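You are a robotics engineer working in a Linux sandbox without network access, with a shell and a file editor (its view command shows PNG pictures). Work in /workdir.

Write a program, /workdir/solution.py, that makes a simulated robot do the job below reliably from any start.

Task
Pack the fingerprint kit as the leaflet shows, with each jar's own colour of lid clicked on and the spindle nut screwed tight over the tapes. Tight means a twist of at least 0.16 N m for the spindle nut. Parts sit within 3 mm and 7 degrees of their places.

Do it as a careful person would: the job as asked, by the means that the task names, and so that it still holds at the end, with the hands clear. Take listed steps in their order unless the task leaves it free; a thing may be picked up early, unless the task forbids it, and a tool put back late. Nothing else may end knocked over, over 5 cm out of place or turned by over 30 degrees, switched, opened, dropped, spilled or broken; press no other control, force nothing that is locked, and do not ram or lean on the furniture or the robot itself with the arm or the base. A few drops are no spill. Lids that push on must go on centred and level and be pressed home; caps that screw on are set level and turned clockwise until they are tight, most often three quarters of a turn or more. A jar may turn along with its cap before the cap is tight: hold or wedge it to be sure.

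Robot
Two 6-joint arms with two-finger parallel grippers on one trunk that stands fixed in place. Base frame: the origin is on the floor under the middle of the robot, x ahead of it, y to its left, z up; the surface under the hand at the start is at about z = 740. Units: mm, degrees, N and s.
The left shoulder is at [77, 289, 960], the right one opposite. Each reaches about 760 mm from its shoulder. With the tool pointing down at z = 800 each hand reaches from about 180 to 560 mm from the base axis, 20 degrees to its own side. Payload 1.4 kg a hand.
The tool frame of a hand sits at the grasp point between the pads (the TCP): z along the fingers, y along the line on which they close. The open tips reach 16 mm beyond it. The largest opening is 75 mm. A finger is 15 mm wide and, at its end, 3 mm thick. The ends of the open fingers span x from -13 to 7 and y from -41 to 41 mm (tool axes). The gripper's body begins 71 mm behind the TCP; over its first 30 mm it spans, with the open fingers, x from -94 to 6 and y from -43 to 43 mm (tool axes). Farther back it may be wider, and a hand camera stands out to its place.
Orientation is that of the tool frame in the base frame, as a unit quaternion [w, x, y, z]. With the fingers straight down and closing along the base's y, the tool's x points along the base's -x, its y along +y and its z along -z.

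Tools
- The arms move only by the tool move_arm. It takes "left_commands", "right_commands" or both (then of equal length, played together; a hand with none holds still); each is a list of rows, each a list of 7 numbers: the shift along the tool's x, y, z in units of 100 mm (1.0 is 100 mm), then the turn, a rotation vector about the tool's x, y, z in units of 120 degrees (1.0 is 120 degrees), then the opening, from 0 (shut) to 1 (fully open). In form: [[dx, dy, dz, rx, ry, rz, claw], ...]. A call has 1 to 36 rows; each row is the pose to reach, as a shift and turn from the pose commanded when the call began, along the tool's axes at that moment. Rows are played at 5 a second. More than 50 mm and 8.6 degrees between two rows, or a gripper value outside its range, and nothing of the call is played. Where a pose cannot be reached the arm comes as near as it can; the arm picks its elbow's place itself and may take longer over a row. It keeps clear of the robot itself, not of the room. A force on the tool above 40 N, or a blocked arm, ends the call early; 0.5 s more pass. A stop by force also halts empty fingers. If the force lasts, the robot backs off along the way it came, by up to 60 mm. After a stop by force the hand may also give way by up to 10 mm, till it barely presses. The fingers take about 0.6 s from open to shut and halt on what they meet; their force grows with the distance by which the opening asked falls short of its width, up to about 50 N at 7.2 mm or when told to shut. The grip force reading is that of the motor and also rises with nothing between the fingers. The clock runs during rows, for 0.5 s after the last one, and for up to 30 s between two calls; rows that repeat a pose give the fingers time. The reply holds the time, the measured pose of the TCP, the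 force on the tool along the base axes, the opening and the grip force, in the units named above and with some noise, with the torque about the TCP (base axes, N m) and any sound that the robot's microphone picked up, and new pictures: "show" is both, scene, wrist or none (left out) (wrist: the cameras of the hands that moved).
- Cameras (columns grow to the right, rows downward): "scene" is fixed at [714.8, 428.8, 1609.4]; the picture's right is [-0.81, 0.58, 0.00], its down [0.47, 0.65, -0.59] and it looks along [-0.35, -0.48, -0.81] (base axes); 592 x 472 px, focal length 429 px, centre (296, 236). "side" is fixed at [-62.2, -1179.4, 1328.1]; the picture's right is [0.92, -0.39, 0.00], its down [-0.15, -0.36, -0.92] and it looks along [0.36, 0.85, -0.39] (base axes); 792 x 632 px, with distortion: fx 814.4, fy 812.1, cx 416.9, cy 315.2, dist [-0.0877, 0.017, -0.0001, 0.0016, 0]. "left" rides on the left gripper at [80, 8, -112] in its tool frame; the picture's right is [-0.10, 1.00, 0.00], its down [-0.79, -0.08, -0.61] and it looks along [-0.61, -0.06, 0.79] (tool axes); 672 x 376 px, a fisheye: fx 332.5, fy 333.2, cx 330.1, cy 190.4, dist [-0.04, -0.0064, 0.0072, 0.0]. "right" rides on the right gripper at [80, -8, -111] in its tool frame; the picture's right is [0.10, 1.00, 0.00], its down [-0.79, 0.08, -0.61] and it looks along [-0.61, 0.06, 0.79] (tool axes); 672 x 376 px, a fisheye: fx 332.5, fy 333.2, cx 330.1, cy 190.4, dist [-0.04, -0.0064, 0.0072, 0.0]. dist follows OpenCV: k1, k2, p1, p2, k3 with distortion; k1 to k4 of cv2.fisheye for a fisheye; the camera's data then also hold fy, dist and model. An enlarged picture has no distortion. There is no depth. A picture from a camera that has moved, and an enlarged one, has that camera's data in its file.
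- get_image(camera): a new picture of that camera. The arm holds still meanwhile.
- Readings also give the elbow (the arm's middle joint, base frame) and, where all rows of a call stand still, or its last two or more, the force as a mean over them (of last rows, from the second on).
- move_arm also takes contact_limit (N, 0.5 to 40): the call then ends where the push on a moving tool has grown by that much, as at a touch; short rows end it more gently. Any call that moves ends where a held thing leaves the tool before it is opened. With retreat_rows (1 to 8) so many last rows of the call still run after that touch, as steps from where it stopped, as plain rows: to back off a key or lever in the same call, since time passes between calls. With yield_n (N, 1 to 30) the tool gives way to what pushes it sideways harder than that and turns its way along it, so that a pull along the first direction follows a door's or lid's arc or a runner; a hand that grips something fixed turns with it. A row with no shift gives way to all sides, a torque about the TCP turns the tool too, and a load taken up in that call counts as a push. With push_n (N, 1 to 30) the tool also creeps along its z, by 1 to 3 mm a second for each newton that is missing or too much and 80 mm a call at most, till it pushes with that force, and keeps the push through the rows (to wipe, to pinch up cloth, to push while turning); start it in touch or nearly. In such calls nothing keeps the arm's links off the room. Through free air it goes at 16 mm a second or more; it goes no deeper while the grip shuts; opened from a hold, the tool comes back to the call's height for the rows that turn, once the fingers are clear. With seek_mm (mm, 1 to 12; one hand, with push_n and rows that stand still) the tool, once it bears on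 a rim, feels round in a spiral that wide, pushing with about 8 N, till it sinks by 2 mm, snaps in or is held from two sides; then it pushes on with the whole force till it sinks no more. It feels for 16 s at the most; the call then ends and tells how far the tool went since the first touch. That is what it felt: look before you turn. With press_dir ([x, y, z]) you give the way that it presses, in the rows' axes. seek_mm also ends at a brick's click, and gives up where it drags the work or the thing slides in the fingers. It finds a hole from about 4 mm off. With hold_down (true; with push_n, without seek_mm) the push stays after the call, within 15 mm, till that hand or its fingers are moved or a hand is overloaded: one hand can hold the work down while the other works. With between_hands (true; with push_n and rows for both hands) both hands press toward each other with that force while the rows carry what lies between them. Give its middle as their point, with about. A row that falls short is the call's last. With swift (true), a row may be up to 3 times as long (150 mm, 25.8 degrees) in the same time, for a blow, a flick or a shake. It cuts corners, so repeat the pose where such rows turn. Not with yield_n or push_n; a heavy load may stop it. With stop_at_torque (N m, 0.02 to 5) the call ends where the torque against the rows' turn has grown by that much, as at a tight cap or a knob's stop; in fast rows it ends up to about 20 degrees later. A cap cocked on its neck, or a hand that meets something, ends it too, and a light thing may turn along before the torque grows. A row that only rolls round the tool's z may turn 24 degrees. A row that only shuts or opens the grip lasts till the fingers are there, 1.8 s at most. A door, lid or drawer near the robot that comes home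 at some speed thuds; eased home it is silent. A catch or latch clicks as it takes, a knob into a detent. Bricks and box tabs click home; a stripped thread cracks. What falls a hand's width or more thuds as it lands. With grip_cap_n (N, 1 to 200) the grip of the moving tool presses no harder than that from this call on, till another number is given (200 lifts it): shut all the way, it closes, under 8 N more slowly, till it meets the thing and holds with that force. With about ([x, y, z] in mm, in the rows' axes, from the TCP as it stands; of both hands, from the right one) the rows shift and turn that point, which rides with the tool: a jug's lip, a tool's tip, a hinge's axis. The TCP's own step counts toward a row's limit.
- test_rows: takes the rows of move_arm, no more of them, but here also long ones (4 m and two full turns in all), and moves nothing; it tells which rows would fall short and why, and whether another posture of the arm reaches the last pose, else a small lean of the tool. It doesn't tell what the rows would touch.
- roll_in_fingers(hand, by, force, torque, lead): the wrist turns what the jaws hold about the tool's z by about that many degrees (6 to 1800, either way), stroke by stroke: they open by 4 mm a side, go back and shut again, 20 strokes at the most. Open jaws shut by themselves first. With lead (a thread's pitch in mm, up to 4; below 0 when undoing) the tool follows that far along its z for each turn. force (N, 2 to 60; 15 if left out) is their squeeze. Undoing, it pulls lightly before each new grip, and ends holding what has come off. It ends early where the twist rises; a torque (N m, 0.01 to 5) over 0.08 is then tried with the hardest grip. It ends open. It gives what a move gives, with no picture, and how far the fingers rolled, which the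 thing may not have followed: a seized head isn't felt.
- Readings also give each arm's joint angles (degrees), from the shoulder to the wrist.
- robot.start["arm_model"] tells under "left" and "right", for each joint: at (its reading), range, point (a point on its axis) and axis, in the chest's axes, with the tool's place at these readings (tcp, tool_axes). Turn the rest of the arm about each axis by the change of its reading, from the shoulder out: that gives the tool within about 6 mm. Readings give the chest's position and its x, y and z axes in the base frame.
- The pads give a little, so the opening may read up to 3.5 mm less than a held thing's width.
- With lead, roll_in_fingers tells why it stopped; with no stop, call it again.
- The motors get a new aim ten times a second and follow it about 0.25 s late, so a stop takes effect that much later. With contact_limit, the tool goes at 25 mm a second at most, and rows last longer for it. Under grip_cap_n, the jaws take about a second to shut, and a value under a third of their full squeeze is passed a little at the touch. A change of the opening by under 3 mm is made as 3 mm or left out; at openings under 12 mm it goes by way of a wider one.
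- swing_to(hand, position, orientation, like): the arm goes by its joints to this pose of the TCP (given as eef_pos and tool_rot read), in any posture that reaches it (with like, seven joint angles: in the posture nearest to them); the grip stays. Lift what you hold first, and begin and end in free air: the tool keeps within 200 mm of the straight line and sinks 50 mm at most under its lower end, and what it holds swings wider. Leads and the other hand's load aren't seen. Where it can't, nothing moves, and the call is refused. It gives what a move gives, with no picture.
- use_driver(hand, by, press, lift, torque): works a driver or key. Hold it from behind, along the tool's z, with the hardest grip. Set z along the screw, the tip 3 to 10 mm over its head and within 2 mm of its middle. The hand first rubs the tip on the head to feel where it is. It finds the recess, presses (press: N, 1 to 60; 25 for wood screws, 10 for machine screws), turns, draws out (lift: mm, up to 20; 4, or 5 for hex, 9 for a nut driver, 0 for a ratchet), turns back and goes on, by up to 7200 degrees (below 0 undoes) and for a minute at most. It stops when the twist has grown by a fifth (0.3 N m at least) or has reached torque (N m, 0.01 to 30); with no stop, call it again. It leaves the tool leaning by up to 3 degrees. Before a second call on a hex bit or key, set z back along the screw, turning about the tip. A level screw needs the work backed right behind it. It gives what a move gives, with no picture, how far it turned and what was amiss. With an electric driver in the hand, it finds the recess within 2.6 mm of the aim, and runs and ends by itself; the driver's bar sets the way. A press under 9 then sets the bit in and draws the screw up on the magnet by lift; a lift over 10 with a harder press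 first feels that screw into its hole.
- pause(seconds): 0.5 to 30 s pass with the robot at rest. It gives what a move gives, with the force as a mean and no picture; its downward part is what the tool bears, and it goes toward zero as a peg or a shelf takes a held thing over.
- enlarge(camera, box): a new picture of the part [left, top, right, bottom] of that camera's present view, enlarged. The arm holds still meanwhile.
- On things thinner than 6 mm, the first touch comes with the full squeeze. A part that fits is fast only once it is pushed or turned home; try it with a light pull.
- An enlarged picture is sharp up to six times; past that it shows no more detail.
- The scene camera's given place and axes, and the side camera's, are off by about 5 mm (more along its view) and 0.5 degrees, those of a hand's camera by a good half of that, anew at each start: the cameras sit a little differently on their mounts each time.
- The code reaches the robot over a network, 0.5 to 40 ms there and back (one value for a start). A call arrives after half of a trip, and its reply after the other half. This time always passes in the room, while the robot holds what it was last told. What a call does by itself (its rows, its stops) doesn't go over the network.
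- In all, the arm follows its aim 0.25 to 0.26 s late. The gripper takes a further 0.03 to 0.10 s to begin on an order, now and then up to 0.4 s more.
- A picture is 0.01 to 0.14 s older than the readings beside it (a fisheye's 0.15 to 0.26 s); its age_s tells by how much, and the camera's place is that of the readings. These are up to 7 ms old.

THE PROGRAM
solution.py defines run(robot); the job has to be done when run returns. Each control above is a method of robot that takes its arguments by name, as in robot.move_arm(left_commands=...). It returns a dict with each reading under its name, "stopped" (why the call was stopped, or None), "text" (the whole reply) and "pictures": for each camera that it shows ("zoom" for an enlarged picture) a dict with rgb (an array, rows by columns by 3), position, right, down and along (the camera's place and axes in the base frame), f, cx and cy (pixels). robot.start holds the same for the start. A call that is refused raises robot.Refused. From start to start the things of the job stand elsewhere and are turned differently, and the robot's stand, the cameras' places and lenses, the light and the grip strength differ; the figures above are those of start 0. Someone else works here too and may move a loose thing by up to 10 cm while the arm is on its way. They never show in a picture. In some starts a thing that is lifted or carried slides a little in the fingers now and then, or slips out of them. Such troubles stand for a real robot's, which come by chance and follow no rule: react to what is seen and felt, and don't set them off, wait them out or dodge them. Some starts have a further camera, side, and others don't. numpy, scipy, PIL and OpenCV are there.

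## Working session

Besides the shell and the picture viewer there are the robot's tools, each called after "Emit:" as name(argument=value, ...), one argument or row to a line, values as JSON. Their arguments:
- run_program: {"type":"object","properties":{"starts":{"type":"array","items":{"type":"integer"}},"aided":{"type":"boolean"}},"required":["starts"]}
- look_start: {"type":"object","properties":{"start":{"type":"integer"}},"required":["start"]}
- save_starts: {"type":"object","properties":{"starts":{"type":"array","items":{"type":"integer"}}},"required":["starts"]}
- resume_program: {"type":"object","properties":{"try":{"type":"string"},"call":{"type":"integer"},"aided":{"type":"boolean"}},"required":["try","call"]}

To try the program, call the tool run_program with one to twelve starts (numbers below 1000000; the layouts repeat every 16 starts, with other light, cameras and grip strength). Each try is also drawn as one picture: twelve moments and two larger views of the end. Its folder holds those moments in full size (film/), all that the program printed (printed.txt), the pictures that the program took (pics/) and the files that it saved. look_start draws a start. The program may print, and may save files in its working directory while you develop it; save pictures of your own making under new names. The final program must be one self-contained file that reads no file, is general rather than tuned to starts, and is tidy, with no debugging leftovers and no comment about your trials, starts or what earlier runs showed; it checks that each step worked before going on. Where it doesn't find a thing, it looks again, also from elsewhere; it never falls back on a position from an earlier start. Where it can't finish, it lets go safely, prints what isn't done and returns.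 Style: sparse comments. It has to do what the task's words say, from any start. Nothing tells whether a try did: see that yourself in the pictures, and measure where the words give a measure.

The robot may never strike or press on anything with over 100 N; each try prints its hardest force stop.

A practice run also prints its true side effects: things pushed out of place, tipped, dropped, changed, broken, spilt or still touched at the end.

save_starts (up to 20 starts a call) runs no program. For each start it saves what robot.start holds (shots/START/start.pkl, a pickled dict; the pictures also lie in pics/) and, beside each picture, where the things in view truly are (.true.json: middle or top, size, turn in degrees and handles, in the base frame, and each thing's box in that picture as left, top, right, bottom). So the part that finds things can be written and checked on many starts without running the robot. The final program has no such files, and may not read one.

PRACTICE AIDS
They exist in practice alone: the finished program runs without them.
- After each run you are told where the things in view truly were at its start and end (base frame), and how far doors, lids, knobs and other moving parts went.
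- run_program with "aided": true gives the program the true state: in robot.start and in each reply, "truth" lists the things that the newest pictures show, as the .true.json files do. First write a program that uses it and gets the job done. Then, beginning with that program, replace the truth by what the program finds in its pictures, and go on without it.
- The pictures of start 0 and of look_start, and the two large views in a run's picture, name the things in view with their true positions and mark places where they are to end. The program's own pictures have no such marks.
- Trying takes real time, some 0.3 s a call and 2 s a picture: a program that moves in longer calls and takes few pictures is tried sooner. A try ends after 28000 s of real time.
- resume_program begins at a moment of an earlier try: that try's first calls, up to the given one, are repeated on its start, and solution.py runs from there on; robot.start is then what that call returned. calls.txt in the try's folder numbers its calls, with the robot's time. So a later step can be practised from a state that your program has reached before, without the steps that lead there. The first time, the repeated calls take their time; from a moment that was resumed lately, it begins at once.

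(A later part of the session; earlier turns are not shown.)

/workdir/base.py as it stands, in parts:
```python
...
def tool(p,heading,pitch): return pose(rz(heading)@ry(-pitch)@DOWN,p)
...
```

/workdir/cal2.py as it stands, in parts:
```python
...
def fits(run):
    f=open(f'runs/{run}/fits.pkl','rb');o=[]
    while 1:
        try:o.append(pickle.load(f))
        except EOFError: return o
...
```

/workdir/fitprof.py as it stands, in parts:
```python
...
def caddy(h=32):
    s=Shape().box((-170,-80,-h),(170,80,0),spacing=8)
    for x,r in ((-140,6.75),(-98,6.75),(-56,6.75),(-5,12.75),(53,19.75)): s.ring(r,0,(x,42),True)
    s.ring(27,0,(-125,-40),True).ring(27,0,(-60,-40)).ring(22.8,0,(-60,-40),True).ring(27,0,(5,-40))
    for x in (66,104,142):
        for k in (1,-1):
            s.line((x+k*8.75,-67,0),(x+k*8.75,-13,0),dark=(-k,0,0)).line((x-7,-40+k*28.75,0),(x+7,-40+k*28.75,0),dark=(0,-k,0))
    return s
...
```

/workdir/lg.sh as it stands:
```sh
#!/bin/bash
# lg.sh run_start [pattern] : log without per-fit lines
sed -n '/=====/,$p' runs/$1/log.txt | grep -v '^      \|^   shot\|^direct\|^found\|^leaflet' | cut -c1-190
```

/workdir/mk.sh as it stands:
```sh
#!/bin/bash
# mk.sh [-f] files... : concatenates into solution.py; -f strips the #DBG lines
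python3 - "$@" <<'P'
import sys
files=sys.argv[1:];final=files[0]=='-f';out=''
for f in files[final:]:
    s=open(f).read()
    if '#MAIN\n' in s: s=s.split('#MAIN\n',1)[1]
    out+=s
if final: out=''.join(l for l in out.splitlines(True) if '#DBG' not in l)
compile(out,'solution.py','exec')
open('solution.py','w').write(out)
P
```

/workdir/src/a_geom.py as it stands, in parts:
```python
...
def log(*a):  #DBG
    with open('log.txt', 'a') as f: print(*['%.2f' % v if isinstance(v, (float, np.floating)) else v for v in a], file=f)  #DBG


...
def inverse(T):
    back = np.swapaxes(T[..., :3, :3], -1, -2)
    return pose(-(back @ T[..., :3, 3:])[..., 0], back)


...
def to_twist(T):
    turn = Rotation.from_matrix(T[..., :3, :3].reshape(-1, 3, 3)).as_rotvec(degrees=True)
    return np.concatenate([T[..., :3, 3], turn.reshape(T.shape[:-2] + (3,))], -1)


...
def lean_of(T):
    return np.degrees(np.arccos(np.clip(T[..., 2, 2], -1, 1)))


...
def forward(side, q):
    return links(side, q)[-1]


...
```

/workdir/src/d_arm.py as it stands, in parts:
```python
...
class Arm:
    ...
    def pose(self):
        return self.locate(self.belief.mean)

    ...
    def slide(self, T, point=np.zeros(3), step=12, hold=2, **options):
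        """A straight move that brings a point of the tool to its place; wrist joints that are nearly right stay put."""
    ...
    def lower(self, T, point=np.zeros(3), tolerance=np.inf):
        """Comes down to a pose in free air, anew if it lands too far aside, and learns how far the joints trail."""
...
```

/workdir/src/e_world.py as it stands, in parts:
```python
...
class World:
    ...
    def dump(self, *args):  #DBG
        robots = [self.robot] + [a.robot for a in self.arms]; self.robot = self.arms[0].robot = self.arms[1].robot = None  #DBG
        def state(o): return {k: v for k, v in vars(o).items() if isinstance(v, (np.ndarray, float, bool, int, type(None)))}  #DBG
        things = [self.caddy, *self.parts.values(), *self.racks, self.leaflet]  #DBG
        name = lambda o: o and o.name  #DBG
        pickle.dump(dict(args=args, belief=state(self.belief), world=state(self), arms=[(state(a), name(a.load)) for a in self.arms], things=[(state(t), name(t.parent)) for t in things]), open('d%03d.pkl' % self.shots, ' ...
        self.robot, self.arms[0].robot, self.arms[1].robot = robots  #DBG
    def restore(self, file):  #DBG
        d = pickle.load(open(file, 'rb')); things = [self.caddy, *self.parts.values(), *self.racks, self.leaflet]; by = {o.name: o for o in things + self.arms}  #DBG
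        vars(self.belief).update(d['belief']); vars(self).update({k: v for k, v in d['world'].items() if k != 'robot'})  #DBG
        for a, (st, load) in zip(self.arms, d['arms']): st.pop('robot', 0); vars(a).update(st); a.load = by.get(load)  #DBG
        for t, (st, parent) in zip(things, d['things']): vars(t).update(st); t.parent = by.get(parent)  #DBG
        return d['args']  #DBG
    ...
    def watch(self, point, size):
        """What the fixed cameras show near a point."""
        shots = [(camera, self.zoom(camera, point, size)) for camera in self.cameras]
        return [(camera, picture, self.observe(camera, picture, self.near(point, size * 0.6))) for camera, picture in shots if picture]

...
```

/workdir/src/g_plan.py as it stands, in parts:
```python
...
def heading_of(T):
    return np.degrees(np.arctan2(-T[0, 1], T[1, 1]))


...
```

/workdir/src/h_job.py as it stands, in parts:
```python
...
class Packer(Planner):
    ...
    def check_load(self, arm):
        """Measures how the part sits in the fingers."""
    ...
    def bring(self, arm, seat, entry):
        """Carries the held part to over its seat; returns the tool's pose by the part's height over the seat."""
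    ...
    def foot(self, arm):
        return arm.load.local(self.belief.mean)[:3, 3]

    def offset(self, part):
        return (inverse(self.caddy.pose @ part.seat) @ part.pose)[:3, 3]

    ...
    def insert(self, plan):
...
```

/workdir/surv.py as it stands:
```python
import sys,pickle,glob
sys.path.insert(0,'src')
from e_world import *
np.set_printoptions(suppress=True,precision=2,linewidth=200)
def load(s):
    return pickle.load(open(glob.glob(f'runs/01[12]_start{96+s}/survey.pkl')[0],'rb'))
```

```bash
cd /workdir; sed -n '/^CADDY = /,$p' src/b_shapes.py; ./lg.sh 024_start3 | tail -50; echo; ./lg.sh 024_start2 | tail -50; ls runs/024_start3 runs/024_start2 | head -120; cat sh.py
```

```text
CADDY = caddy_shape()
JAR = Shape().lathe([(21, 0), (21, 36), (18, 36), (18, 45), (17, 46)], [(21, 1.5), (21, 23), (21, 35.7), (18, 45), (15.9, 46)])
LID = Shape().lathe([(22.4, 0), (22.4, 13), (21, 15)], [(22.4, 0), (21, 15)])
CARD = Shape().box((-8, -28, 0), (8, 28, 66), bevel=1.3)
TAPE = Shape().lathe([(27, 0), (27, 24)], [(27, 0), (27, 24), (14.7, 24), (12.9, 24)])
NUT = Shape().lathe([(18, 0), (18, 16), (16, 18)], [(18, 0), (16, 18)])
TORCH = Shape().lathe([(11.9, 0), (11.9, 62), (14.4, 68), (14.4, 86)], [(11.9, 1), (14.4, 86), (12, 86)])
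LOUPE = Shape().lathe([(19, 0), (19, 26), (16, 29), (16, 44)], [(19, 1.4), (19, 26), (16, 44), (12.9, 44)])
BRUSH = Shape().lathe([(6, 0), (6, 82), (6.5, 82), (6.5, 98), (7, 98), (9.5, 113), (12, 128), (12, 128.2), (8, 134)],
                      [(6, 1), (6.5, 82), (7, 98), (12, 128), (8, 134)])
WAND = Shape().lathe([(6, 0), (6, 82), (7.9, 82), (7.9, 101), (7, 102)], [(6, 1), (7.9, 82), (7, 102)])
BRUSH_RACK = Shape().box((-80, -25, 0), (80, 25, 26))
CARD_RACK = Shape().box((-75, -40, 0), (75, 40, 22))
LEAFLET = Shape().box((0, -109, 0), (2, 311, 300), spacing=12).box((-0.2, -73, 11), (0, 73, 80), spacing=7)
LEAFLET.solid((60, 101, 150), (58, 200, 150))
FURNITURE = Shape().solid((500, 0, TABLE - 50), (600, 1500, 50)).solid((40, 0, 830), (120, 430, 30))
FURNITURE.solid((0, 0, 1200), (45, 45, 400), True).solid((60, 300, 920), (50, 50, 70), True).solid((60, -300, 920), (50, 50, 70), True)
===== lower tape
plan lower tape 5.08 right Grip(width=54, tips=5, heading=None) pitch -5.00 heading -48.00 site None q [-39.4   41.6  101.88  41.61  92.21   6.85]
  travel right [ 316.22 -501.01  809.97] via 809.97 800.00 short 12.21
  colour 0.61
    lower [-0.71  1.04 -0.77] dq [-0.37  2.02  1.62 -3.32  0.    0.  ] err [ 0.03  0.08 -0.37  0.46  0.02 -0.05]
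  colour 0.56
    lower [ 0.36 -0.04 -0.76] dq [ 0.01  3.85  0.97 -4.83  0.    0.  ] err [-0.02 -0.2   0.13  0.07 -0.   -0.06]
  gripped 53.10 off [-1.24  0.31  1.88 -0.3   0.01  0.24]
  in hand [ 0.28 -0.82  2.9  -0.52 -0.12  0.3 ] 53.10
  bring 1 7.61 13.96 [15.47 44.6  87.69 53.59 91.5  -0.48]
  travel right [ 409.77 -207.92  879.93] via 914.22 800.00 short 2.00
  align [-1.77 -0.55 88.91] 0.46 +- [0.13 0.15 0.19 0.19 0.2  0.72]
    lower [-0.24  1.22 -0.27] dq [-0.14  1.62  3.4  -5.02  0.   -0.87] err [-0.04  0.03 -0.09  0.15  0.03 -0.33]
  align [-1.66  0.11 62.65] 0.60 +- [0.11 0.12 0.17 0.18 0.17 0.72]
    lower [ 0.15  1.54 -0.2 ] dq [-0.2   0.87  0.92 -1.53  0.    0.  ] err [-0.12  0.19 -0.29  0.43 -0.    0.09]
    lower [-0.21  0.89  0.88] dq [-0.18  0.58  1.14 -1.41  0.    0.  ] err [-0.12 -0.15  0.3  -0.2  -0.03  0.02]
  entered [-0.3   0.84 42.4 ] 42 force [0.1 0.2 2.5]
  down [ 0.49 -0.52 -0.37] force [-1.6 -0.6  7.3]
  seated True [-0.19 -0.4  -0.23] 0.37 caddy [364.02 -85.06 773.79]
===== upper tape
plan upper tape 3.10 right Grip(width=54, tips=5, heading=None) pitch -5.00 heading -96.00 site None q [-17.27  59.38  66.82  54.96  87.59  76.72]
  travel right [ 524.4  -389.36  810.04] via 885.04 800.00 short 2.00
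  colour 0.48
    lower [-0.88  0.04 -0.31] dq [ 0.05  1.89  1.89 -3.58  0.    0.  ] err [-0.08  0.22 -0.46  0.28  0.04 -0.24]
  colour 0.50
    lower [ 0.12 -0.02  0.07] dq [-0.01  2.93  1.22 -4.25  0.    0.  ] err [ 0.04 -0.28  0.57 -0.51  0.02  0.07]
  gripped 53.40 off [ 0.5  -1.66  3.04  0.32 -0.09 -0.1 ]
  in hand [-0.92 -0.23  3.31 -0.12 -0.31 -0.09] 53.40
  bring 1 0.42 26.35 [ 17.6   41.49  87.08  56.81  92.99 -10.9 ]
  travel right [ 409.59 -206.95  879.46] via 911.94 800.00 short 2.00
  align [-3.2  -1.74 64.02] 0.55 +- [0.12 0.15 0.21 0.21 0.24 1.45]
    lower [-1.02  2.13 -1.67] dq [-0.36  1.32  3.62 -5.33  0.   -1.25] err [-0.1  -0.02 -0.3   0.34  0.02 -0.16]
  align [-2.41 -1.29 36.98] 0.51 +- [0.09 0.13 0.17 0.19 0.18 1.45]
    lower [0.21 1.27 0.39] dq [-0.38  0.74  0.67 -1.41  0.    0.  ] err [-0.17  0.11 -0.04  0.13 -0.06  0.2 ]
  entered [-0.07 -0.27 16.89] 18 force [-3.4 -0.8 -0.1]
  down [ 0.03  0.32 -0.11] force [-2.2  0.7  5.5]
  seated True [-0.13  0.05 -0.36] 0.41 caddy [364.   -85.04 773.8 ]
===== spindle nut
plan spindle nut 10.22 right Grip(width=36, tips=4, heading=None) pitch 40.00 heading -12.00 site None q [-15.84  63.07  65.43  11.18  89.69  -4.79]
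  travel right [ 644.18 -465.59  803.82] via 878.82 800.00 short 1.17
  colour 0.72
    lower [-1.77 -2.26 -0.91] dq [ 0.29  1.94  1.53 -3.79  0.    0.8 ] err [ 0.09  0.05 -0.25  0.04  0.04  0.11]
  colour 0.72
    lower [-1.04 -0.75 -0.86] dq [ 0.21  2.7   0.45 -3.28  0.    0.  ] err [ 0.03 -0.12  0.18 -0.37 -0.01 -0.14]
  gripped 34.50 off [ 2.69 -0.7   0.94  0.17  0.31  0.18]
  in hand [ 1.58 -0.46  3.04  0.1  -0.25  0.21] 34.50

===== lower tape
plan lower tape 7.93 right Grip(width=54, tips=5, heading=None) pitch 35.00 heading -12.00 site None q [-4.32 59.83 68.37 10.93 93.87  3.16]
  travel right [ 656.72 -354.58  810.25] via 835.25 800.00 short 12.22
  colour 0.49
    lower [0.13 0.33 0.02] dq [-0.56  3.   -1.47 -2.34  0.   -1.05] err [ 0.13 -0.19  0.53 -0.46 -0.08  0.05]
  colour 0.46
    lower [ 0.59 -1.89  0.38] dq [ 0.1   2.95  1.79 -4.87  0.    0.  ] err [ 0.17 -0.06  0.13 -0.04  0.01  0.03]
    lower [-0.45 -0.94  1.15] dq [ 0.15  0.8  -0.04 -0.58  0.    0.  ] err [-0.02  0.03  0.1   0.01 -0.21 -0.04]
  gripped 52.90 off [-1.13 -1.28  0.08  0.19 -0.2  -0.21]
  in hand [-0.45  0.46  1.16  0.39  0.07 -0.04] 52.90
  bring 1 4.52 9.10 [ 11.68  33.46 110.22  -5.08  90.94  -1.31]
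  travel right [ 524.45 -213.05  881.87] via 911.75 800.00 short 2.00
  align [ 4.02  2.08 89.3 ] 0.28 +- [0.41 0.14 0.28 0.18 0.16 1.84]
    lower [-2.93  0.14 -1.58] dq [ 0.56  2.48  2.99 -5.23  0.    0.  ] err [-0.11  0.   -0.2  -0.01 -0.05 -0.04]
  align [ 0.07 -0.13 61.39] 0.28 +- [0.35 0.13 0.2  0.16 0.15 1.89]
    lower [-1.73  0.19 -1.77] dq [ 0.02  0.87  0.98 -2.01  0.    0.  ] err [-0.04 -0.15 -0.12  0.05 -0.02 -0.03]
    lower [-1.2   0.09 -0.42] dq [-0.08  0.47  0.94 -1.67  0.    0.  ] err [ 0.13 -0.29  0.28 -0.34  0.1   0.07]
  entered [ 0.09 -1.91 42.49] 42 force [0.1 0.8 2.3]
  down [ 0.45 -3.54  0.01] force [-3.5 -0.1  8.9]
  seated True [-0.45  0.69  0.32] 0.29 caddy [479.9  -89.79 773.8 ]
===== upper tape
plan upper tape 3.79 right Grip(width=54, tips=5, heading=None) pitch 10.00 heading -84.00 site None q [-17.5   39.03 102.08  29.34  98.92  63.08]
  travel right [ 449.51 -404.71  810.63] via 810.63 360.00 short 1.51
  colour 0.53
    lower [ 0.26 -0.55 -0.21] dq [ 0.15  2.77  1.51 -4.11  0.    0.  ] err [ 0.07  0.1  -0.22  0.63  0.   -0.03]
  colour 0.51
    lower [-0.46  0.49 -0.74] dq [ 0.12  3.71  1.42 -4.74  0.    0.  ] err [-0.02  0.13 -0.47  0.62  0.05  0.01]
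  gripped 53.00 off [ 0.57  0.36  0.86 -0.15 -0.41  0.23]
  in hand [1.18 0.55 1.84 0.46 0.01 0.23] 53.00
  bring 1 0.80 26.83 [ 11.65  47.93  71.83  44.52  86.51 -18.34]
  travel right [ 527.25 -213.55  881.51] via 812.81 360.00 short 2.00
  align [ 1.96 -2.59 64.89] 0.44 +- [0.12 0.23 0.26 0.19 0.21 1.45]
    lower [ 0.62 -2.   -0.07] dq [ 0.28  1.52  3.78 -4.85  0.    0.  ] err [ 0.01  0.28 -0.63  0.52 -0.02  0.27]
  align [ 0.94 -2.55 36.71] 0.47 +- [0.1  0.2  0.24 0.18 0.16 1.46]
    lower [-0.37  0.16 -2.27] dq [ 0.07  0.91  0.22 -1.26  0.    0.  ] err [-0.07 -0.18 -0.22  0.21 -0.   -0.01]
  entered [-0.52  0.52 19.1 ] 18 force [-0.5  0.3  2.5]
  down [-0.72  0.75 -0.08] force [-3.7 -1.3  4.3]
  seated True [-1.1   0.29 -0.49] 0.10 caddy [479.91 -89.88 773.68]
===== spindle nut
plan spindle nut 6.84 right Grip(width=36, tips=4, heading=None) pitch 10.00 heading -24.00 site None q [ -5.71  38.13 104.86  21.72  92.77  15.23]
  travel right [ 448.57 -332.18  804.52] via 804.52 440.00 short 0.36
  colour 0.74
    lower [-2.11 -2.36  1.77] dq [ 0.44  1.86  2.62 -4.27  0.    0.  ] err [ 0.02  0.47 -0.52  0.25 -0.32 -0.28]
  colour 0.74
    lower [ 0.43  0.17 -0.01] dq [ 0.35  3.9   0.66 -4.03  0.    0.  ] err [-0.05 -0.01 -0.28  0.56 -0.07 -0.03]
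  gripped 34.40 off [-0.91  0.54  0.51 -0.04 -0.47  0.16]
  in hand [-1.26  1.1   0.87  0.09  0.39  0.13] 34.40
runs/024_start2:
calls.txt
d035.pkl
d041.pkl
d047.pkl
d050.pkl
film
film.png
fits.pkl
log.txt
pics
printed.txt
s001.jpg
s002.jpg
s003.jpg
s004.jpg
s005.jpg
s006.jpg
s007.jpg
s008.jpg
s009.jpg
s010.jpg
s011.jpg
s012.jpg
s013.jpg
s014.jpg
s015.jpg
s016.jpg
s017.jpg
s018.jpg
s019.jpg
s020.jpg
s021.jpg
s022.jpg
s023.jpg
s024.jpg
s025.jpg
s026.jpg
s027.jpg
s028.jpg
s029.jpg
s030.jpg
s031.jpg
s032.jpg
s033.jpg
s034.jpg
s035.jpg
s036.jpg
s037.jpg
s038.jpg
s039.jpg
s040.jpg
s041.jpg
s042.jpg
s043.jpg
s044.jpg
s045.jpg
s046.jpg
s047.jpg
s048.jpg
s049.jpg
s050.jpg
solution.py

runs/024_start3:
calls.txt
d035.pkl
d041.pkl
d047.pkl
d050.pkl
film
film.png
fits.pkl
log.txt
pics
printed.txt
s001.jpg
s002.jpg
s003.jpg
s004.jpg
s005.jpg
s006.jpg
s007.jpg
s008.jpg
s009.jpg
s010.jpg
s011.jpg
s012.jpg
s013.jpg
s014.jpg
s015.jpg
s016.jpg
s017.jpg
s018.jpg
s019.jpg
s020.jpg
s021.jpg
s022.jpg
s023.jpg
s024.jpg
s025.jpg
s026.jpg
s027.jpg
s028.jpg
s029.jpg
s030.jpg
s031.jpg
s032.jpg
s033.jpg
s034.jpg
s035.jpg
s036.jpg
s037.jpg
s038.jpg
s039.jpg
s040.jpg
s041.jpg
s042.jpg
s043.jpg
s044.jpg
import sys,cv2,numpy as np
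# sh.py run cols shot... : montage of overlay pictures
run,cols=sys.argv[1],int(sys.argv[2]);ims=[]
for n in sys.argv[3:]:
    im=cv2.imread('runs/%s/s%03d.jpg'%(run,int(n)))
    if im is None: continue
    if im.shape[1]==1008: im=im[:470,180:830]
    else: im=cv2.resize(im,None,fx=470/im.shape[0],fy=470/im.shape[0],interpolation=cv2.INTER_AREA);im=np.pad(im,((0,0),(0,max(0,650-im.shape[1])),(0,0)))[:470,:650]
    im=im.copy();cv2.putText(im,n,(5,20),0,0.7,(0,255,255),2);ims.append(im)
while len(ims)%cols: ims.append(0*ims[0])
cv2.imwrite('v/m.png',np.vstack([np.hstack(ims[i:i+cols]) for i in range(0,len(ims),cols)]))
```

View /workdir/start0/pics/000_scene.png

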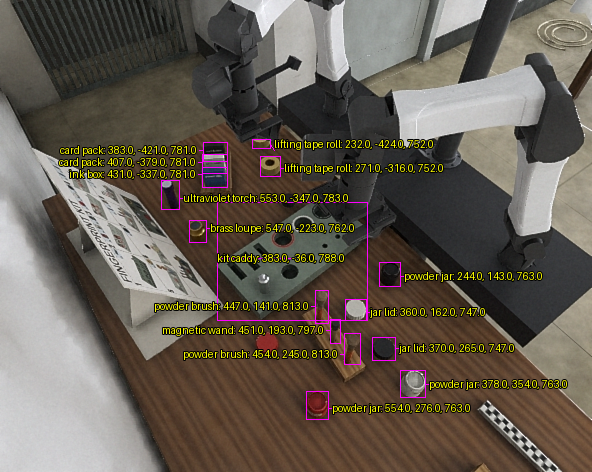

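```bash
cd /workdir; tail -8 runs/024_start2/calls.txt | cut -c1-200; tail -4 runs/024_start3/calls.txt | cut -c1-200; cat runs/024_start2/printed.txt | tail; grep -l restore exp*.py old/* 2>/dev/null; cat off.py; cat ed.py
```

```text
85 174.8 s move_arm
86 174.8 s get_image
87 176.8 s move_arm
88 176.8 s get_image
89 178.9 s move_arm
90 180.6 s move_arm
91 182.5 s move_arm
92 182.5 s get_image
87 173.6 s move_arm
88 175.8 s move_arm
89 177.7 s move_arm
90 177.7 s get_image
import sys,os
from surv import *
from h_job import *
import a_geom,time
class R:
    def __init__(s,n): s.start=pickle.load(open(f'shots/{n}/start.pkl','rb'))
class Cam:
    def __init__(s,v):s.T=v['T'];s.name=v['src']
    def camera(s,x,p):return s.T+0*x[...,:1,None]
World.save=lambda *a:0
def world(s,cls=None):
    w=(cls or Packer)(R(s));d=load(s);t=d['truth'][0]
    w.caddy.put(pose([*t['centre'][:2],DECK])@spin(Z,t['yaw']),[.1]*6)
    for a in w.arms:a.q=PARKED.copy()
    f=f'v/world{s}.pkl'
    if not os.path.exists(f):
        V=[View(Picture(v['data']),v['T'],Solids([(pose(),FURNITURE.solids[1:]),(v['tool'],finger_shape(v['width']).solids)] if v['tool'] is not None else w.robot_solids(None))) for v in d['views'] if v['tag']!='start']
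        w.find_all(V,[(Cam(v),Picture(v['data'])) for v in d['views'] if v['src'] in('scene','side')]);pickle.dump(({t.name:t.pose for t in w.things()},w.tabletop),open(f,'wb'))
    P,w.tabletop=pickle.load(open(f,'rb'))
    for t in [*w.parts.values(),*w.racks,w.leaflet]:
        if t.name in P:t.put(P[t.name],[.1]*6)
        else: print('missing',t.name)
    TT=np.array([t['centre'][:2] for t in d['truth']])
    bad=[p.name for p in w.parts.values() if p.known and p.name not in('red lid','spindle nut') and norm(TT-p.pose[:2,3],axis=1).min()>7]
    if bad:print('BAD',bad)
    return w
if __name__=='__main__':
  for s in map(int,sys.argv[1:]):
    w=world(s);t0=time.time();line=''
    for p in w.parts.values():
        line+=' '+''.join(x[0] if i==0 and ' ' in p.name else x[:3] for i,x in enumerate(p.name.split()))+':'
        try:
          for k in range(3):
            pl=w.plan(p);line+='%s%.0f/%.0f'%(pl.arm.name[0].upper(),np.degrees(np.arcsin(-pl.grasp[2,0])),pl.cost)
            if pl.site is None:break
            p.put(pl.site,[.1]*6);line+='>'
        except Failure as e: line+='FAIL'
        p.put(w.caddy.pose@p.seat,[.1]*6)
    print(s,line,'%.0fs'%(time.time()-t0))
def sub(f,a,b,n=1):
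    f='src/'+f if not f.startswith(('src','exp')) else f
    s=open(f).read(); assert a in s,(f,a); open(f,'w').write(s.replace(a,b) if n==0 else s.replace(a,b,n))
```

```bash
cd /workdir; cat > exp_res.py <<'E'
#MAIN


def resume(robot, cls, pattern):
    import glob
    start = dict(robot.start); start['pictures'] = {}
    for name in ('scene', 'side'):
        try: start['pictures'][name] = robot.get_image(camera=name)['pictures'][name]
        except robot.Refused: pass
    class R:
        def __getattr__(s, k): return getattr(robot, k)
    r = R(); r.start = start
    w = cls(r)
    here = np.r_[start['left_eef_pos'], start['right_eef_pos']]
    best = None
    for f in glob.glob('/workdir/runs/' + pattern):
        d = pickle.load(open(f, 'rb'))
        e = norm(np.concatenate([forward(s, a[0]['q'])[:3, 3] for s, a in zip((1, -1), d['arms'])]) - here) + abs(max(float(a[0].get('clock', 0)) for a in d['arms']) - start['clock'])
        if best is None or e < best[0]: best = e, f
    log('===== resume', best)
    return w, w.restore(best[1])
E
cat > exp_nut2.py <<'E'
#MAIN
class P2(Packer):
    def state(self, arm, part, tag):
        log(tag, 'off', self.offset(part), 'lean', lean_of(part.pose), 'head', heading_of(arm.pose), 'F', arm.force, 'T', arm.torque, 'w', arm.width, 'lag', arm.aim - arm.q, arm.heard)
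def run(robot):
    w,(name,grasp)=resume(robot,P2,'024_start*/d050.pkl')
    arm=next(a for a in w.arms if a.name==name);part=arm.load
    target=w.bring(arm,lambda: w.caddy.pose@part.seat,14)
    entry=14
    for height, tolerance in ((entry + 13, np.inf), (entry + 3, 1.5)):
        w.check_load(arm)
        w.state(arm,part,'align')
        arm.lower(target(height), w.foot(arm), tolerance)
    for h in (12,9,6,3,0):
        arm.slide(target(h), w.foot(arm), step=3)
        w.state(arm,part,'down %d'%h)
        if w.offset(part)[2]>h+2: break
    w.check_load(arm); w.state(arm,part,'seen')
    w.watch(part.pose[:3,3],120)
    robot.pause(seconds=0.5)
    w.dump(name,grasp)
E
./mk.sh src/[a-h]*.py exp_res.py exp_nut2.py
```

```text
(no output)
```

Emit:
resume_program(
  try="024_start2",
  call=91,
)

```text
start 2: the program ran to its end; ended at 196 s after 13 calls; force stops 0; side effects: fk nut is still touched; picture: runs/025_start2/film.png
truly, at the start (base frame, mm): kit caddy middle [481.0, -86.0, 788.0], turned -87.0 degrees; powder jar middle [310.0, -34.0, 763.0], turned -91.0 degrees; powder jar middle [380.0, 157.0, 763.0], turned 69.0 degrees; powder jar middle [332.0, 50.0, 763.0], turned -22.0 degrees; powder brush middle [573.0, 254.0, 813.0], turned -109.0 degrees; powder brush middle [538.0, 156.0, 813.0], turned -109.0 degrees; magnetic wand middle [556.0, 205.0, 797.0], turned -109.0 degrees; card pack middle [551.0, -418.0, 781.0], turned -88.0 degrees; card pack middle [553.0, -466.0, 781.0], turned -88.0 degrees; ink box middle [550.0, -370.0, 781.0], turned -88.0 degrees; ultraviolet torch middle [547.0, -546.0, 783.0], turned -129.0 degrees; brass loupe middle [322.0, -279.0, 762.0], turned -85.0 degrees; lifting tape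 roll middle [661.0, -351.0, 752.0], turned 177.0 degrees; lifting tape roll middle [452.0, -401.0, 752.0], turned 12.0 degrees; jar lid middle [629.0, 52.0, 747.0], turned -69.0 degrees; jar lid middle [295.0, 241.0, 747.0], turned -149.0 degrees
truly, at the end (base frame, mm): kit caddy middle [481.0, -86.0, 788.0], turned -87.0 degrees; powder jar middle [310.0, -34.0, 763.0], turned -91.0 degrees; powder jar middle [380.0, 157.0, 763.0], turned 69.0 degrees; powder jar middle [332.0, 50.0, 763.0], turned -22.0 degrees; powder brush middle [573.0, 254.0, 813.0], turned -109.0 degrees; powder brush middle [538.0, 156.0, 813.0], turned -109.0 degrees; magnetic wand middle [556.0, 205.0, 797.0], turned -109.0 degrees; card pack middle [551.0, -418.0, 781.0], turned -88.0 degrees; card pack middle [553.0, -466.0, 781.0], turned -88.0 degrees; ink box middle [550.0, -370.0, 781.0], turned -88.0 degrees; ultraviolet torch middle [547.0, -546.0, 783.0], turned -129.0 degrees; brass loupe middle [322.0, -279.0, 762.0], turned -85.0 degrees; lifting tape roll middle [529.0, -208.0, 786.0], turned -160.0 degrees; lifting tape roll middle [528.0, -208.0, 810.0], turned 124.0 degrees; jar lid middle [629.0, 52.0, 747.0], turned -69.0 degrees; jar lid middle [295.0, 241.0, 747.0], turned -149.0 degrees
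```

```bash
cd /workdir; ./lg.sh 025_start2; tail -4 runs/025_start2/calls.txt; python3 sh.py 025_start2 3 51 52 53 54 55
```

```text
===== resume (np.float64(0.7626762267953575), '/workdir/runs/024_start2/d050.pkl')
  bring 1 2.33 14.93 [11.43 45.81 69.86 48.11 88.46 -6.53]
  travel right [ 528.01 -212.67  881.52] via 811.88 360.00 short 2.00
align off [ 0.53 -3.18 42.66] lean 0.77 head 14.97 F [-5.6 -1.2 -0.3] T [-0.01 -0.06 -0.06] w 34.40 lag [ 0.    0.56 -0.81  0.93 -0.26 -0.43] 
    lower [-1.59 -0.18 -0.26] dq [ 0.    2.37 -0.59 -1.06  0.    0.  ] err [-0.1   0.05 -0.09 -0.09  0.02  0.11]
align off [-0.53 -1.56 27.08] lean 0.43 head 15.26 F [1.5 0.3 1.4] T [-0.04  0.01 -0.01] w 34.40 lag [-0.1   0.34 -0.18 -0.42 -0.24 -0.31] 
    lower [0.66 0.18 0.98] dq [-0.01  0.16  2.36 -2.51  0.    0.  ] err [ 0.03  0.06  0.1  -0.03  0.01  0.02]
down 12 off [ 0.13  0.29 13.15] lean 0.19 head 15.21 F [-0.8 -0.6  7.1] T [-0.03  0.16 -0.02] w 34.40 lag [-0.01  0.4   0.36 -0.73 -0.3  -0.26] 
down 9 off [-0.26  0.85 13.29] lean 0.25 head 15.18 F [ 5.3  0.3 10.4] T [-0.03  0.21 -0.03] w 34.40 lag [-0.04  0.4   0.78 -1.17 -0.3  -0.32] 
seen off [-0.69 -2.1  13.73] lean 0.18 head 15.38 F [ 5.3  0.3 10.4] T [-0.03  0.21 -0.03] w 34.40 lag [-0.04  0.4   0.78 -1.17 -0.3  -0.32] 
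101 194.6 s get_image
102 194.8 s enlarge
103 194.9 s enlarge
104 196.1 s pause
```

View /workdir/v/m.png

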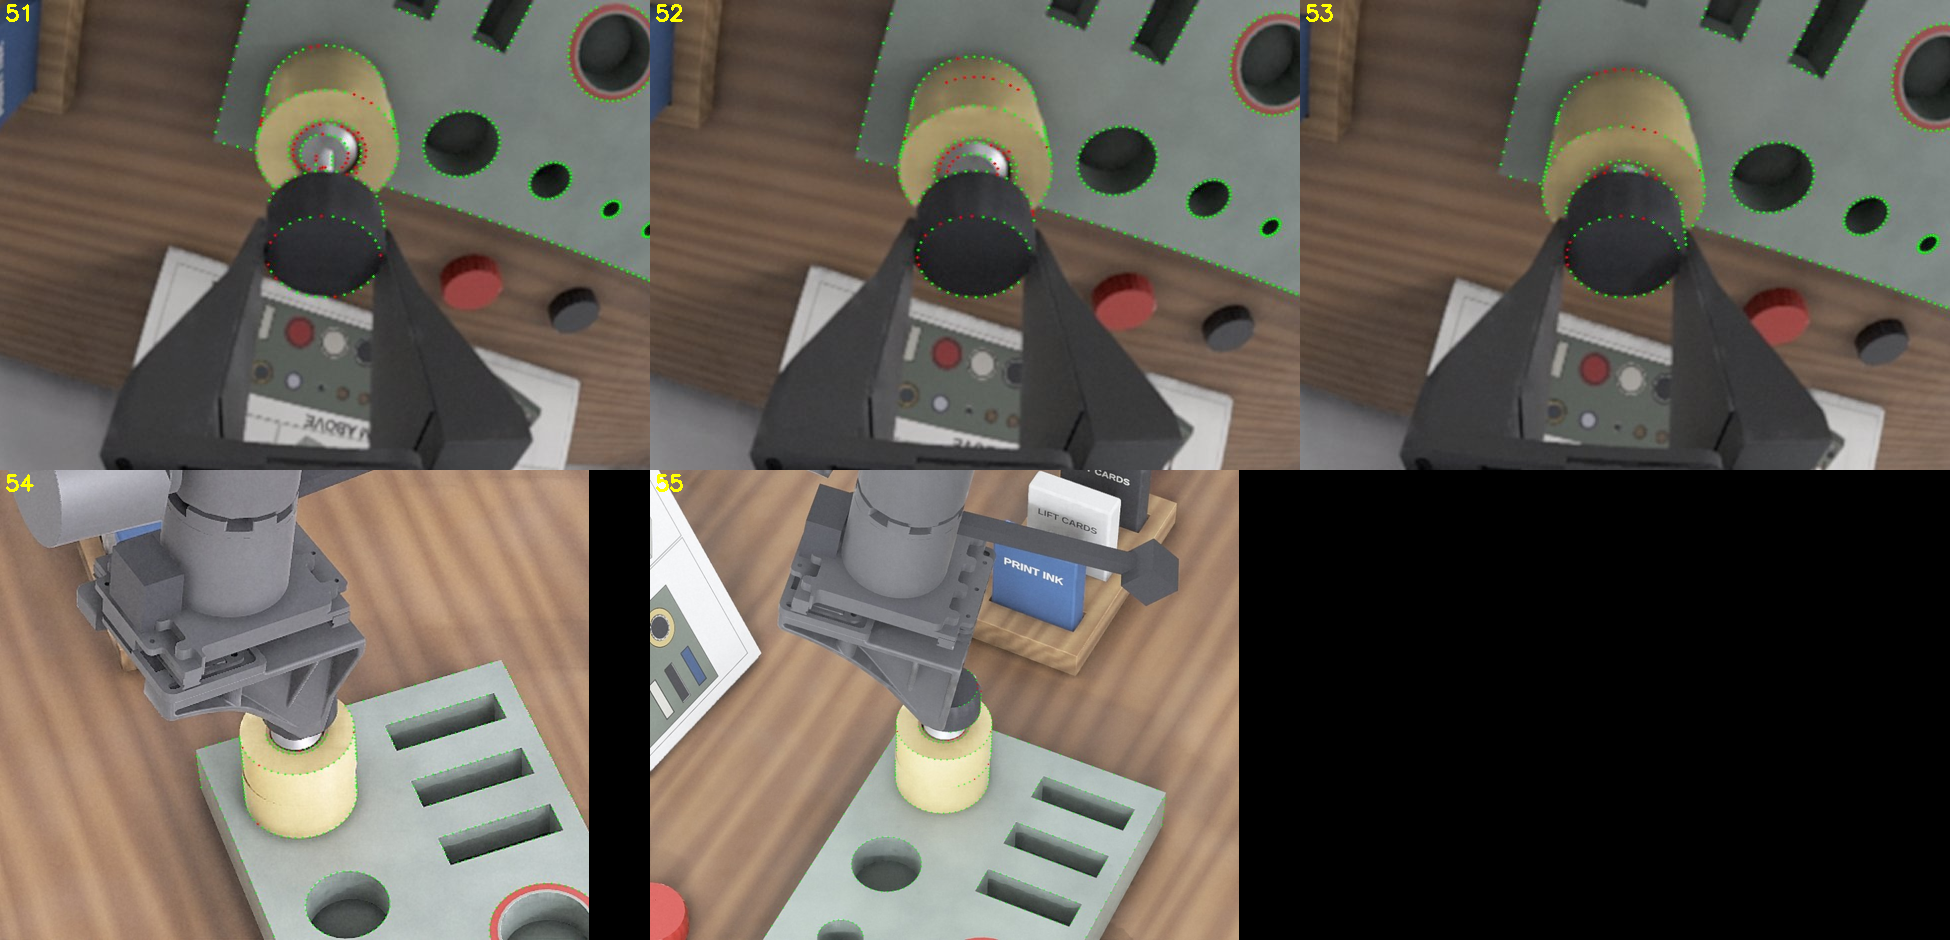

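```bash
cd /workdir; ls runs/025_start2/pics | tail; python3 - <<'E'
import cv2,numpy as np,glob
fs=sorted(glob.glob('runs/025_start2/pics/*right.png'))
print(fs)
a=cv2.imread('runs/025_start2/s051.jpg')[40:320,380:640];a=cv2.resize(a,None,fx=3,fy=3,interpolation=cv2.INTER_CUBIC)
b=cv2.imread(fs[0])[27:213,253:427];b=cv2.resize(b,(a.shape[1],a.shape[0]),interpolation=cv2.INTER_CUBIC)
z=sorted(glob.glob('runs/025_start2/pics/*zoom*.png'))
c=cv2.imread(z[-1]);print(c.shape);c=c[250:450,320:500];c=cv2.resize(c,None,fx=a.shape[0]/200,fy=a.shape[0]/200,interpolation=cv2.INTER_CUBIC)
cv2.imwrite('v/m.png',np.hstack([a,b,c[:a.shape[0]]]))
E
grep -A12 'align' runs/025_start2/log.txt | head -5; grep '^      ' runs/025_start2/log.txt
```

```text
116_right.json
116_right.png
118_right.json
118_right.png
123_right.json
123_right.png
124_zoom.json
124_zoom.png
125_zoom.json
125_zoom.png
['runs/025_start2/pics/116_right.png', 'runs/025_start2/pics/118_right.png', 'runs/025_start2/pics/123_right.png']
(632, 792, 3)
align off [ 0.53 -3.18 42.66] lean 0.77 head 14.97 F [-5.6 -1.2 -0.3] T [-0.01 -0.06 -0.06] w 34.40 lag [ 0.    0.56 -0.81  0.93 -0.26 -0.43] 
    lower [-1.59 -0.18 -0.26] dq [ 0.    2.37 -0.59 -1.06  0.    0.  ] err [-0.1   0.05 -0.09 -0.09  0.02  0.11]
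      right caddy ok share 0.98 n 446 shown 0.68 sur 2.49 [ 0.56  0.16 -0.53 -0.07 -0.04 -0.07]
      right upper tape ok share 0.77 n 72 shown 0.55 sur 1.97 [-0.19  0.08  0.2   0.05 -0.05  0.01]
      right lower tape ok share 0.96 n 25 shown 0.18 sur 0.95 [ 0.03 -0.02  0.1  -0.02 -0.01  0.01]
      right caddy ok share 0.97 n 449 shown 0.68 sur 2.87 [-0.76  0.73 -1.2  -0.04  0.02 -0.12]
      right spindle nut ok share 0.84 n 41 shown 0.75 sur 2.68 [-0.2  -0.03 -0.14 -0.13 -0.33  0.01]
      right upper tape ok share 0.71 n 70 shown 0.66 sur 1.92 [ 0.11 -0.1   0.22  0.09  0.03  0.02]
      right lower tape ok share 0.92 n 24 shown 0.17 sur 1.08 [ 0.07 -0.02  0.07 -0.02 -0.03  0.02]
      right caddy ok share 0.98 n 446 shown 0.68 sur 2.49 [ 0.56  0.16 -0.53 -0.07 -0.04 -0.07]
      right upper tape ok share 0.77 n 72 shown 0.55 sur 1.97 [-0.19  0.08  0.2   0.05 -0.05  0.01]
      right lower tape ok share 0.96 n 25 shown 0.18 sur 0.95 [ 0.03 -0.02  0.1  -0.02 -0.01  0.01]
      right spindle nut ok share 0.81 n 39 shown 0.74 sur 2.35 [ 0.1  -0.16  0.07 -0.    0.16 -0.01]
      right caddy ok share 0.99 n 444 shown 0.66 sur 5.15 [ 0.52  3.16 -0.35  0.38 -0.01 -0.24]
      right caddy ok share 1.00 n 448 shown 0.66 sur 1.97 [ 0.51  3.31 -0.52  0.24  0.11 -0.21]
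      right lower tape ok share 0.81 n 22 shown 0.18 sur 1.54 [ 0.04 -0.1   0.29 -0.06  0.02  0.03]
      right spindle nut ok share 0.75 n 41 shown 0.82 sur 2.35 [-0.14 -0.05 -0.16 -0.04  0.02  0.  ]
      right spindle nut ok share 0.82 n 45 shown 0.82 sur 1.64 [-0.49 -0.13  0.13 -0.02 -0.18  0.02]
      right upper tape ok share 0.92 n 59 shown 0.42 sur 0.73 [-0.03  0.11  0.12  0.07  0.03 -0.  ]
      scene caddy ok share 1.00 n 217 shown 0.32 sur 0.26 [ 0.02 -0.01 -0.02 -0.   -0.    0.  ]
      scene upper tape ok share 0.95 n 72 shown 0.47 sur 1.29 [ 0.03  0.11  0.18 -0.05 -0.   -0.  ]
      scene lower tape ok share 0.97 n 36 shown 0.25 sur 1.53 [-0.09  0.03  0.01 -0.01  0.06 -0.01]
      side caddy ok share 1.00 n 223 shown 0.32 sur 0.85 [-0.   -0.    0.03 -0.01 -0.01  0.  ]
      side spindle nut ok share 0.89 n 25 shown 0.42 sur 1.01 [ 0.04 -0.    0.11  0.01  0.02 -0.  ]
      side upper tape ok share 0.90 n 78 shown 0.49 sur 1.25 [ 0.05  0.02  0.11  0.04 -0.04  0.  ]
      side lower tape ok share 1.00 n 36 shown 0.23 sur 2.03 [-0.08 -0.07 -0.03 -0.04  0.09 -0.  ]
```

View /workdir/v/m.png

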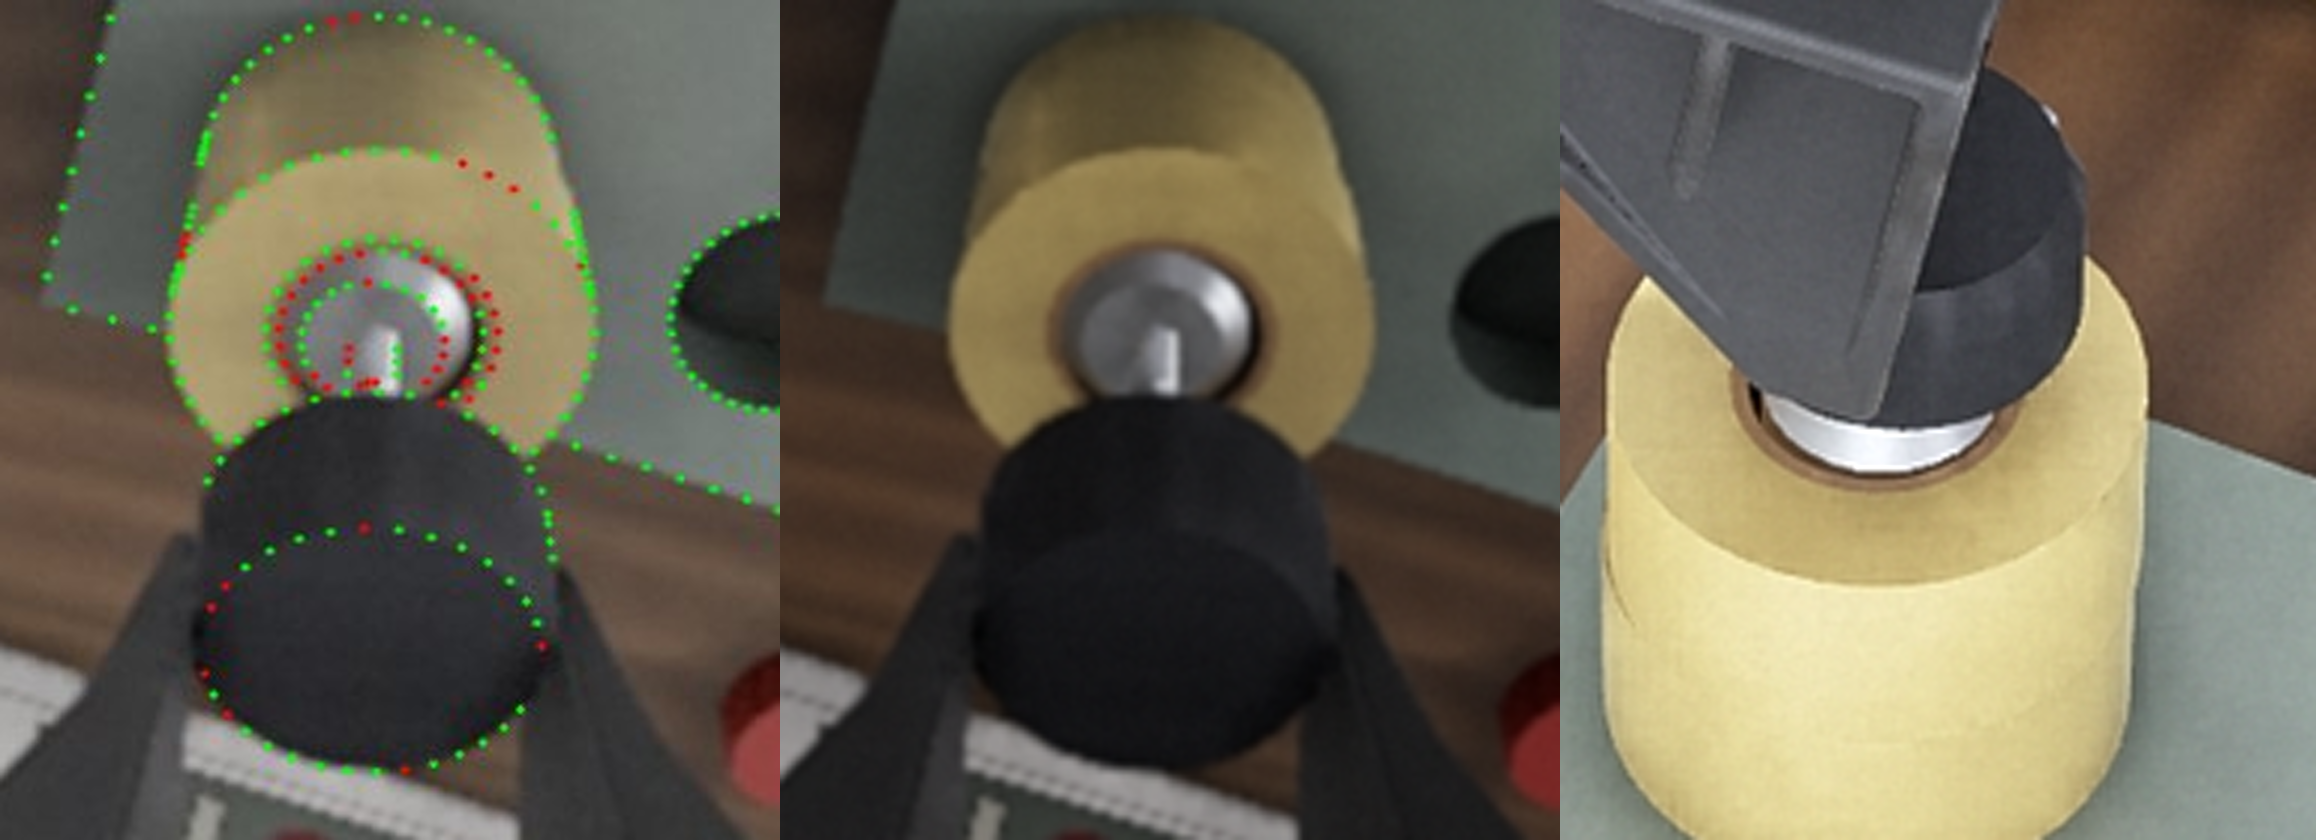

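```bash
cd /workdir; cat > t.py <<'E'
import sys;sys.path.insert(0,'src')
from h_job import *
class R:
    def __init__(s,n): s.start=pickle.load(open(f'shots/{n}/start.pkl','rb'))
w=Packer(R(2));w.restore('runs/025_start2/d055.pkl')
a=w.arms[1];x=w.belief.mean
print(x[a.errors].reshape(5,6));print(np.sqrt(np.diag(w.belief.cov))[a.errors].reshape(5,6));print(x[a.wander],x[a.base],x[a.mount],a.q,a.play)
F=[]
f=open('runs/025_start2/fits.pkl','rb')
while True:
    try:F.append(pickle.load(f))
    except EOFError:break
for d in F:
    if d['thing']=='caddy':
        cam=w.caddy.pose@inverse(d['pose']);tool=cam@inverse(d['nominal'])@forward(-1,d['q'])
        print(d['q'],d['play'],tool[:3,3],forward(-1,d['q'])[:3,3],tool[:3,3]-forward(-1,d['q'])[:3,3],to_twist(tool@inverse(forward(-1,d['q'])))[3:])
E
python3 t.py; cat t9.py | head -60
```

```text
[[-0.14  1.06  0.83  4.39  0.59  3.06]
 [ 0.04 -0.04 -0.01 -0.01 -0.01 -0.  ]
 [ 0.   -0.05  0.06  0.05  0.03  0.  ]
 [ 0.49 -0.92  3.71 -0.13 -0.01  0.02]
 [ 0.    0.    0.    0.    0.    0.  ]]
[[0.31 0.22 0.25 0.19 0.09 0.16]
 [0.01 0.02 0.02 0.02 0.02 0.02]
 [0.03 0.02 0.04 0.08 0.17 0.03]
 [0.14 0.24 0.36 0.28 0.17 0.16]
 [0.35 0.35 0.8  0.4  0.2  0.2 ]]
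[ 0.12 -0.45  0.55  0.14 -0.04 -0.09] [19.38 -1.41 -0.66  0.02 -1.2   0.02] [ 2.12 -0.85 -1.87  0.41  0.06 -0.01] [11.51 46.46 65.86 51.49 88.7  -6.69] [ 0.62 -1.    1.    1.    1.    1.  ]
[11.26 44.05 63.23 55.67 88.66 -6.58] [-1.    1.   -1.    1.    0.26 -1.  ] [ 522.88 -215.31  885.79] [ 534.9  -206.6   891.61] [-12.02  -8.72  -5.82] [-1.7   6.14 -3.04]
[11.37 46.38 62.73 54.7  88.65 -6.69] [-0.29  1.   -1.   -1.    0.66  1.  ] [ 524.62 -214.35  870.21] [ 538.02 -205.09  875.61] [-13.4   -9.26  -5.4 ] [-1.72  6.34 -3.01]
[11.51 46.46 65.86 51.49 88.7  -6.69] [ 0.62 -1.    1.    1.    1.    1.  ] [ 524.27 -213.69  856.81] [ 536.39 -204.4   861.29] [-12.13  -9.28  -4.49] [-1.72  6.   -3.02]
from cal2 import *
import cal2
TR.update({2:(481,-86,-87),18:(481,-86,-87),34:(481,-86,-87)})
cal2.SETS+= [(s,a,[d for d in fits(f'023_start{s}') if d['arm']==a and d['thing']=='caddy' and d['count']>150]) for s in (2,18) for a in SIDES]
B=[10,6,6,.3,.9,.3]
def mk(ons,sg):
    def f(side,q,play):
        F,sig=feats_old(side,q,play)
        return np.concatenate([F[:,:3]]+[(np.maximum(o-q[:,2],0)/16)[:,None,None]+0*F[:,:1] for o in ons],1),np.array([np.zeros(6)+s for s in [[1,1,1,3.5,3,3],.1,[.05,.05,.05,.3,.6,.05]]+[sg]*len(ons)],float)
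    return f
test('50',mk([50],.5),base=B)
test('68',mk([68],.4),base=B)
R=test('68,50',mk([68,50],[.35,.2,.4,.4,.2,.2]),base=B)
for r,(s,a,D) in zip(R,cal2.SETS): print(s,a,'base',r['x'][r['n']:r['n']+6],r['x'][18:r['n']])
```

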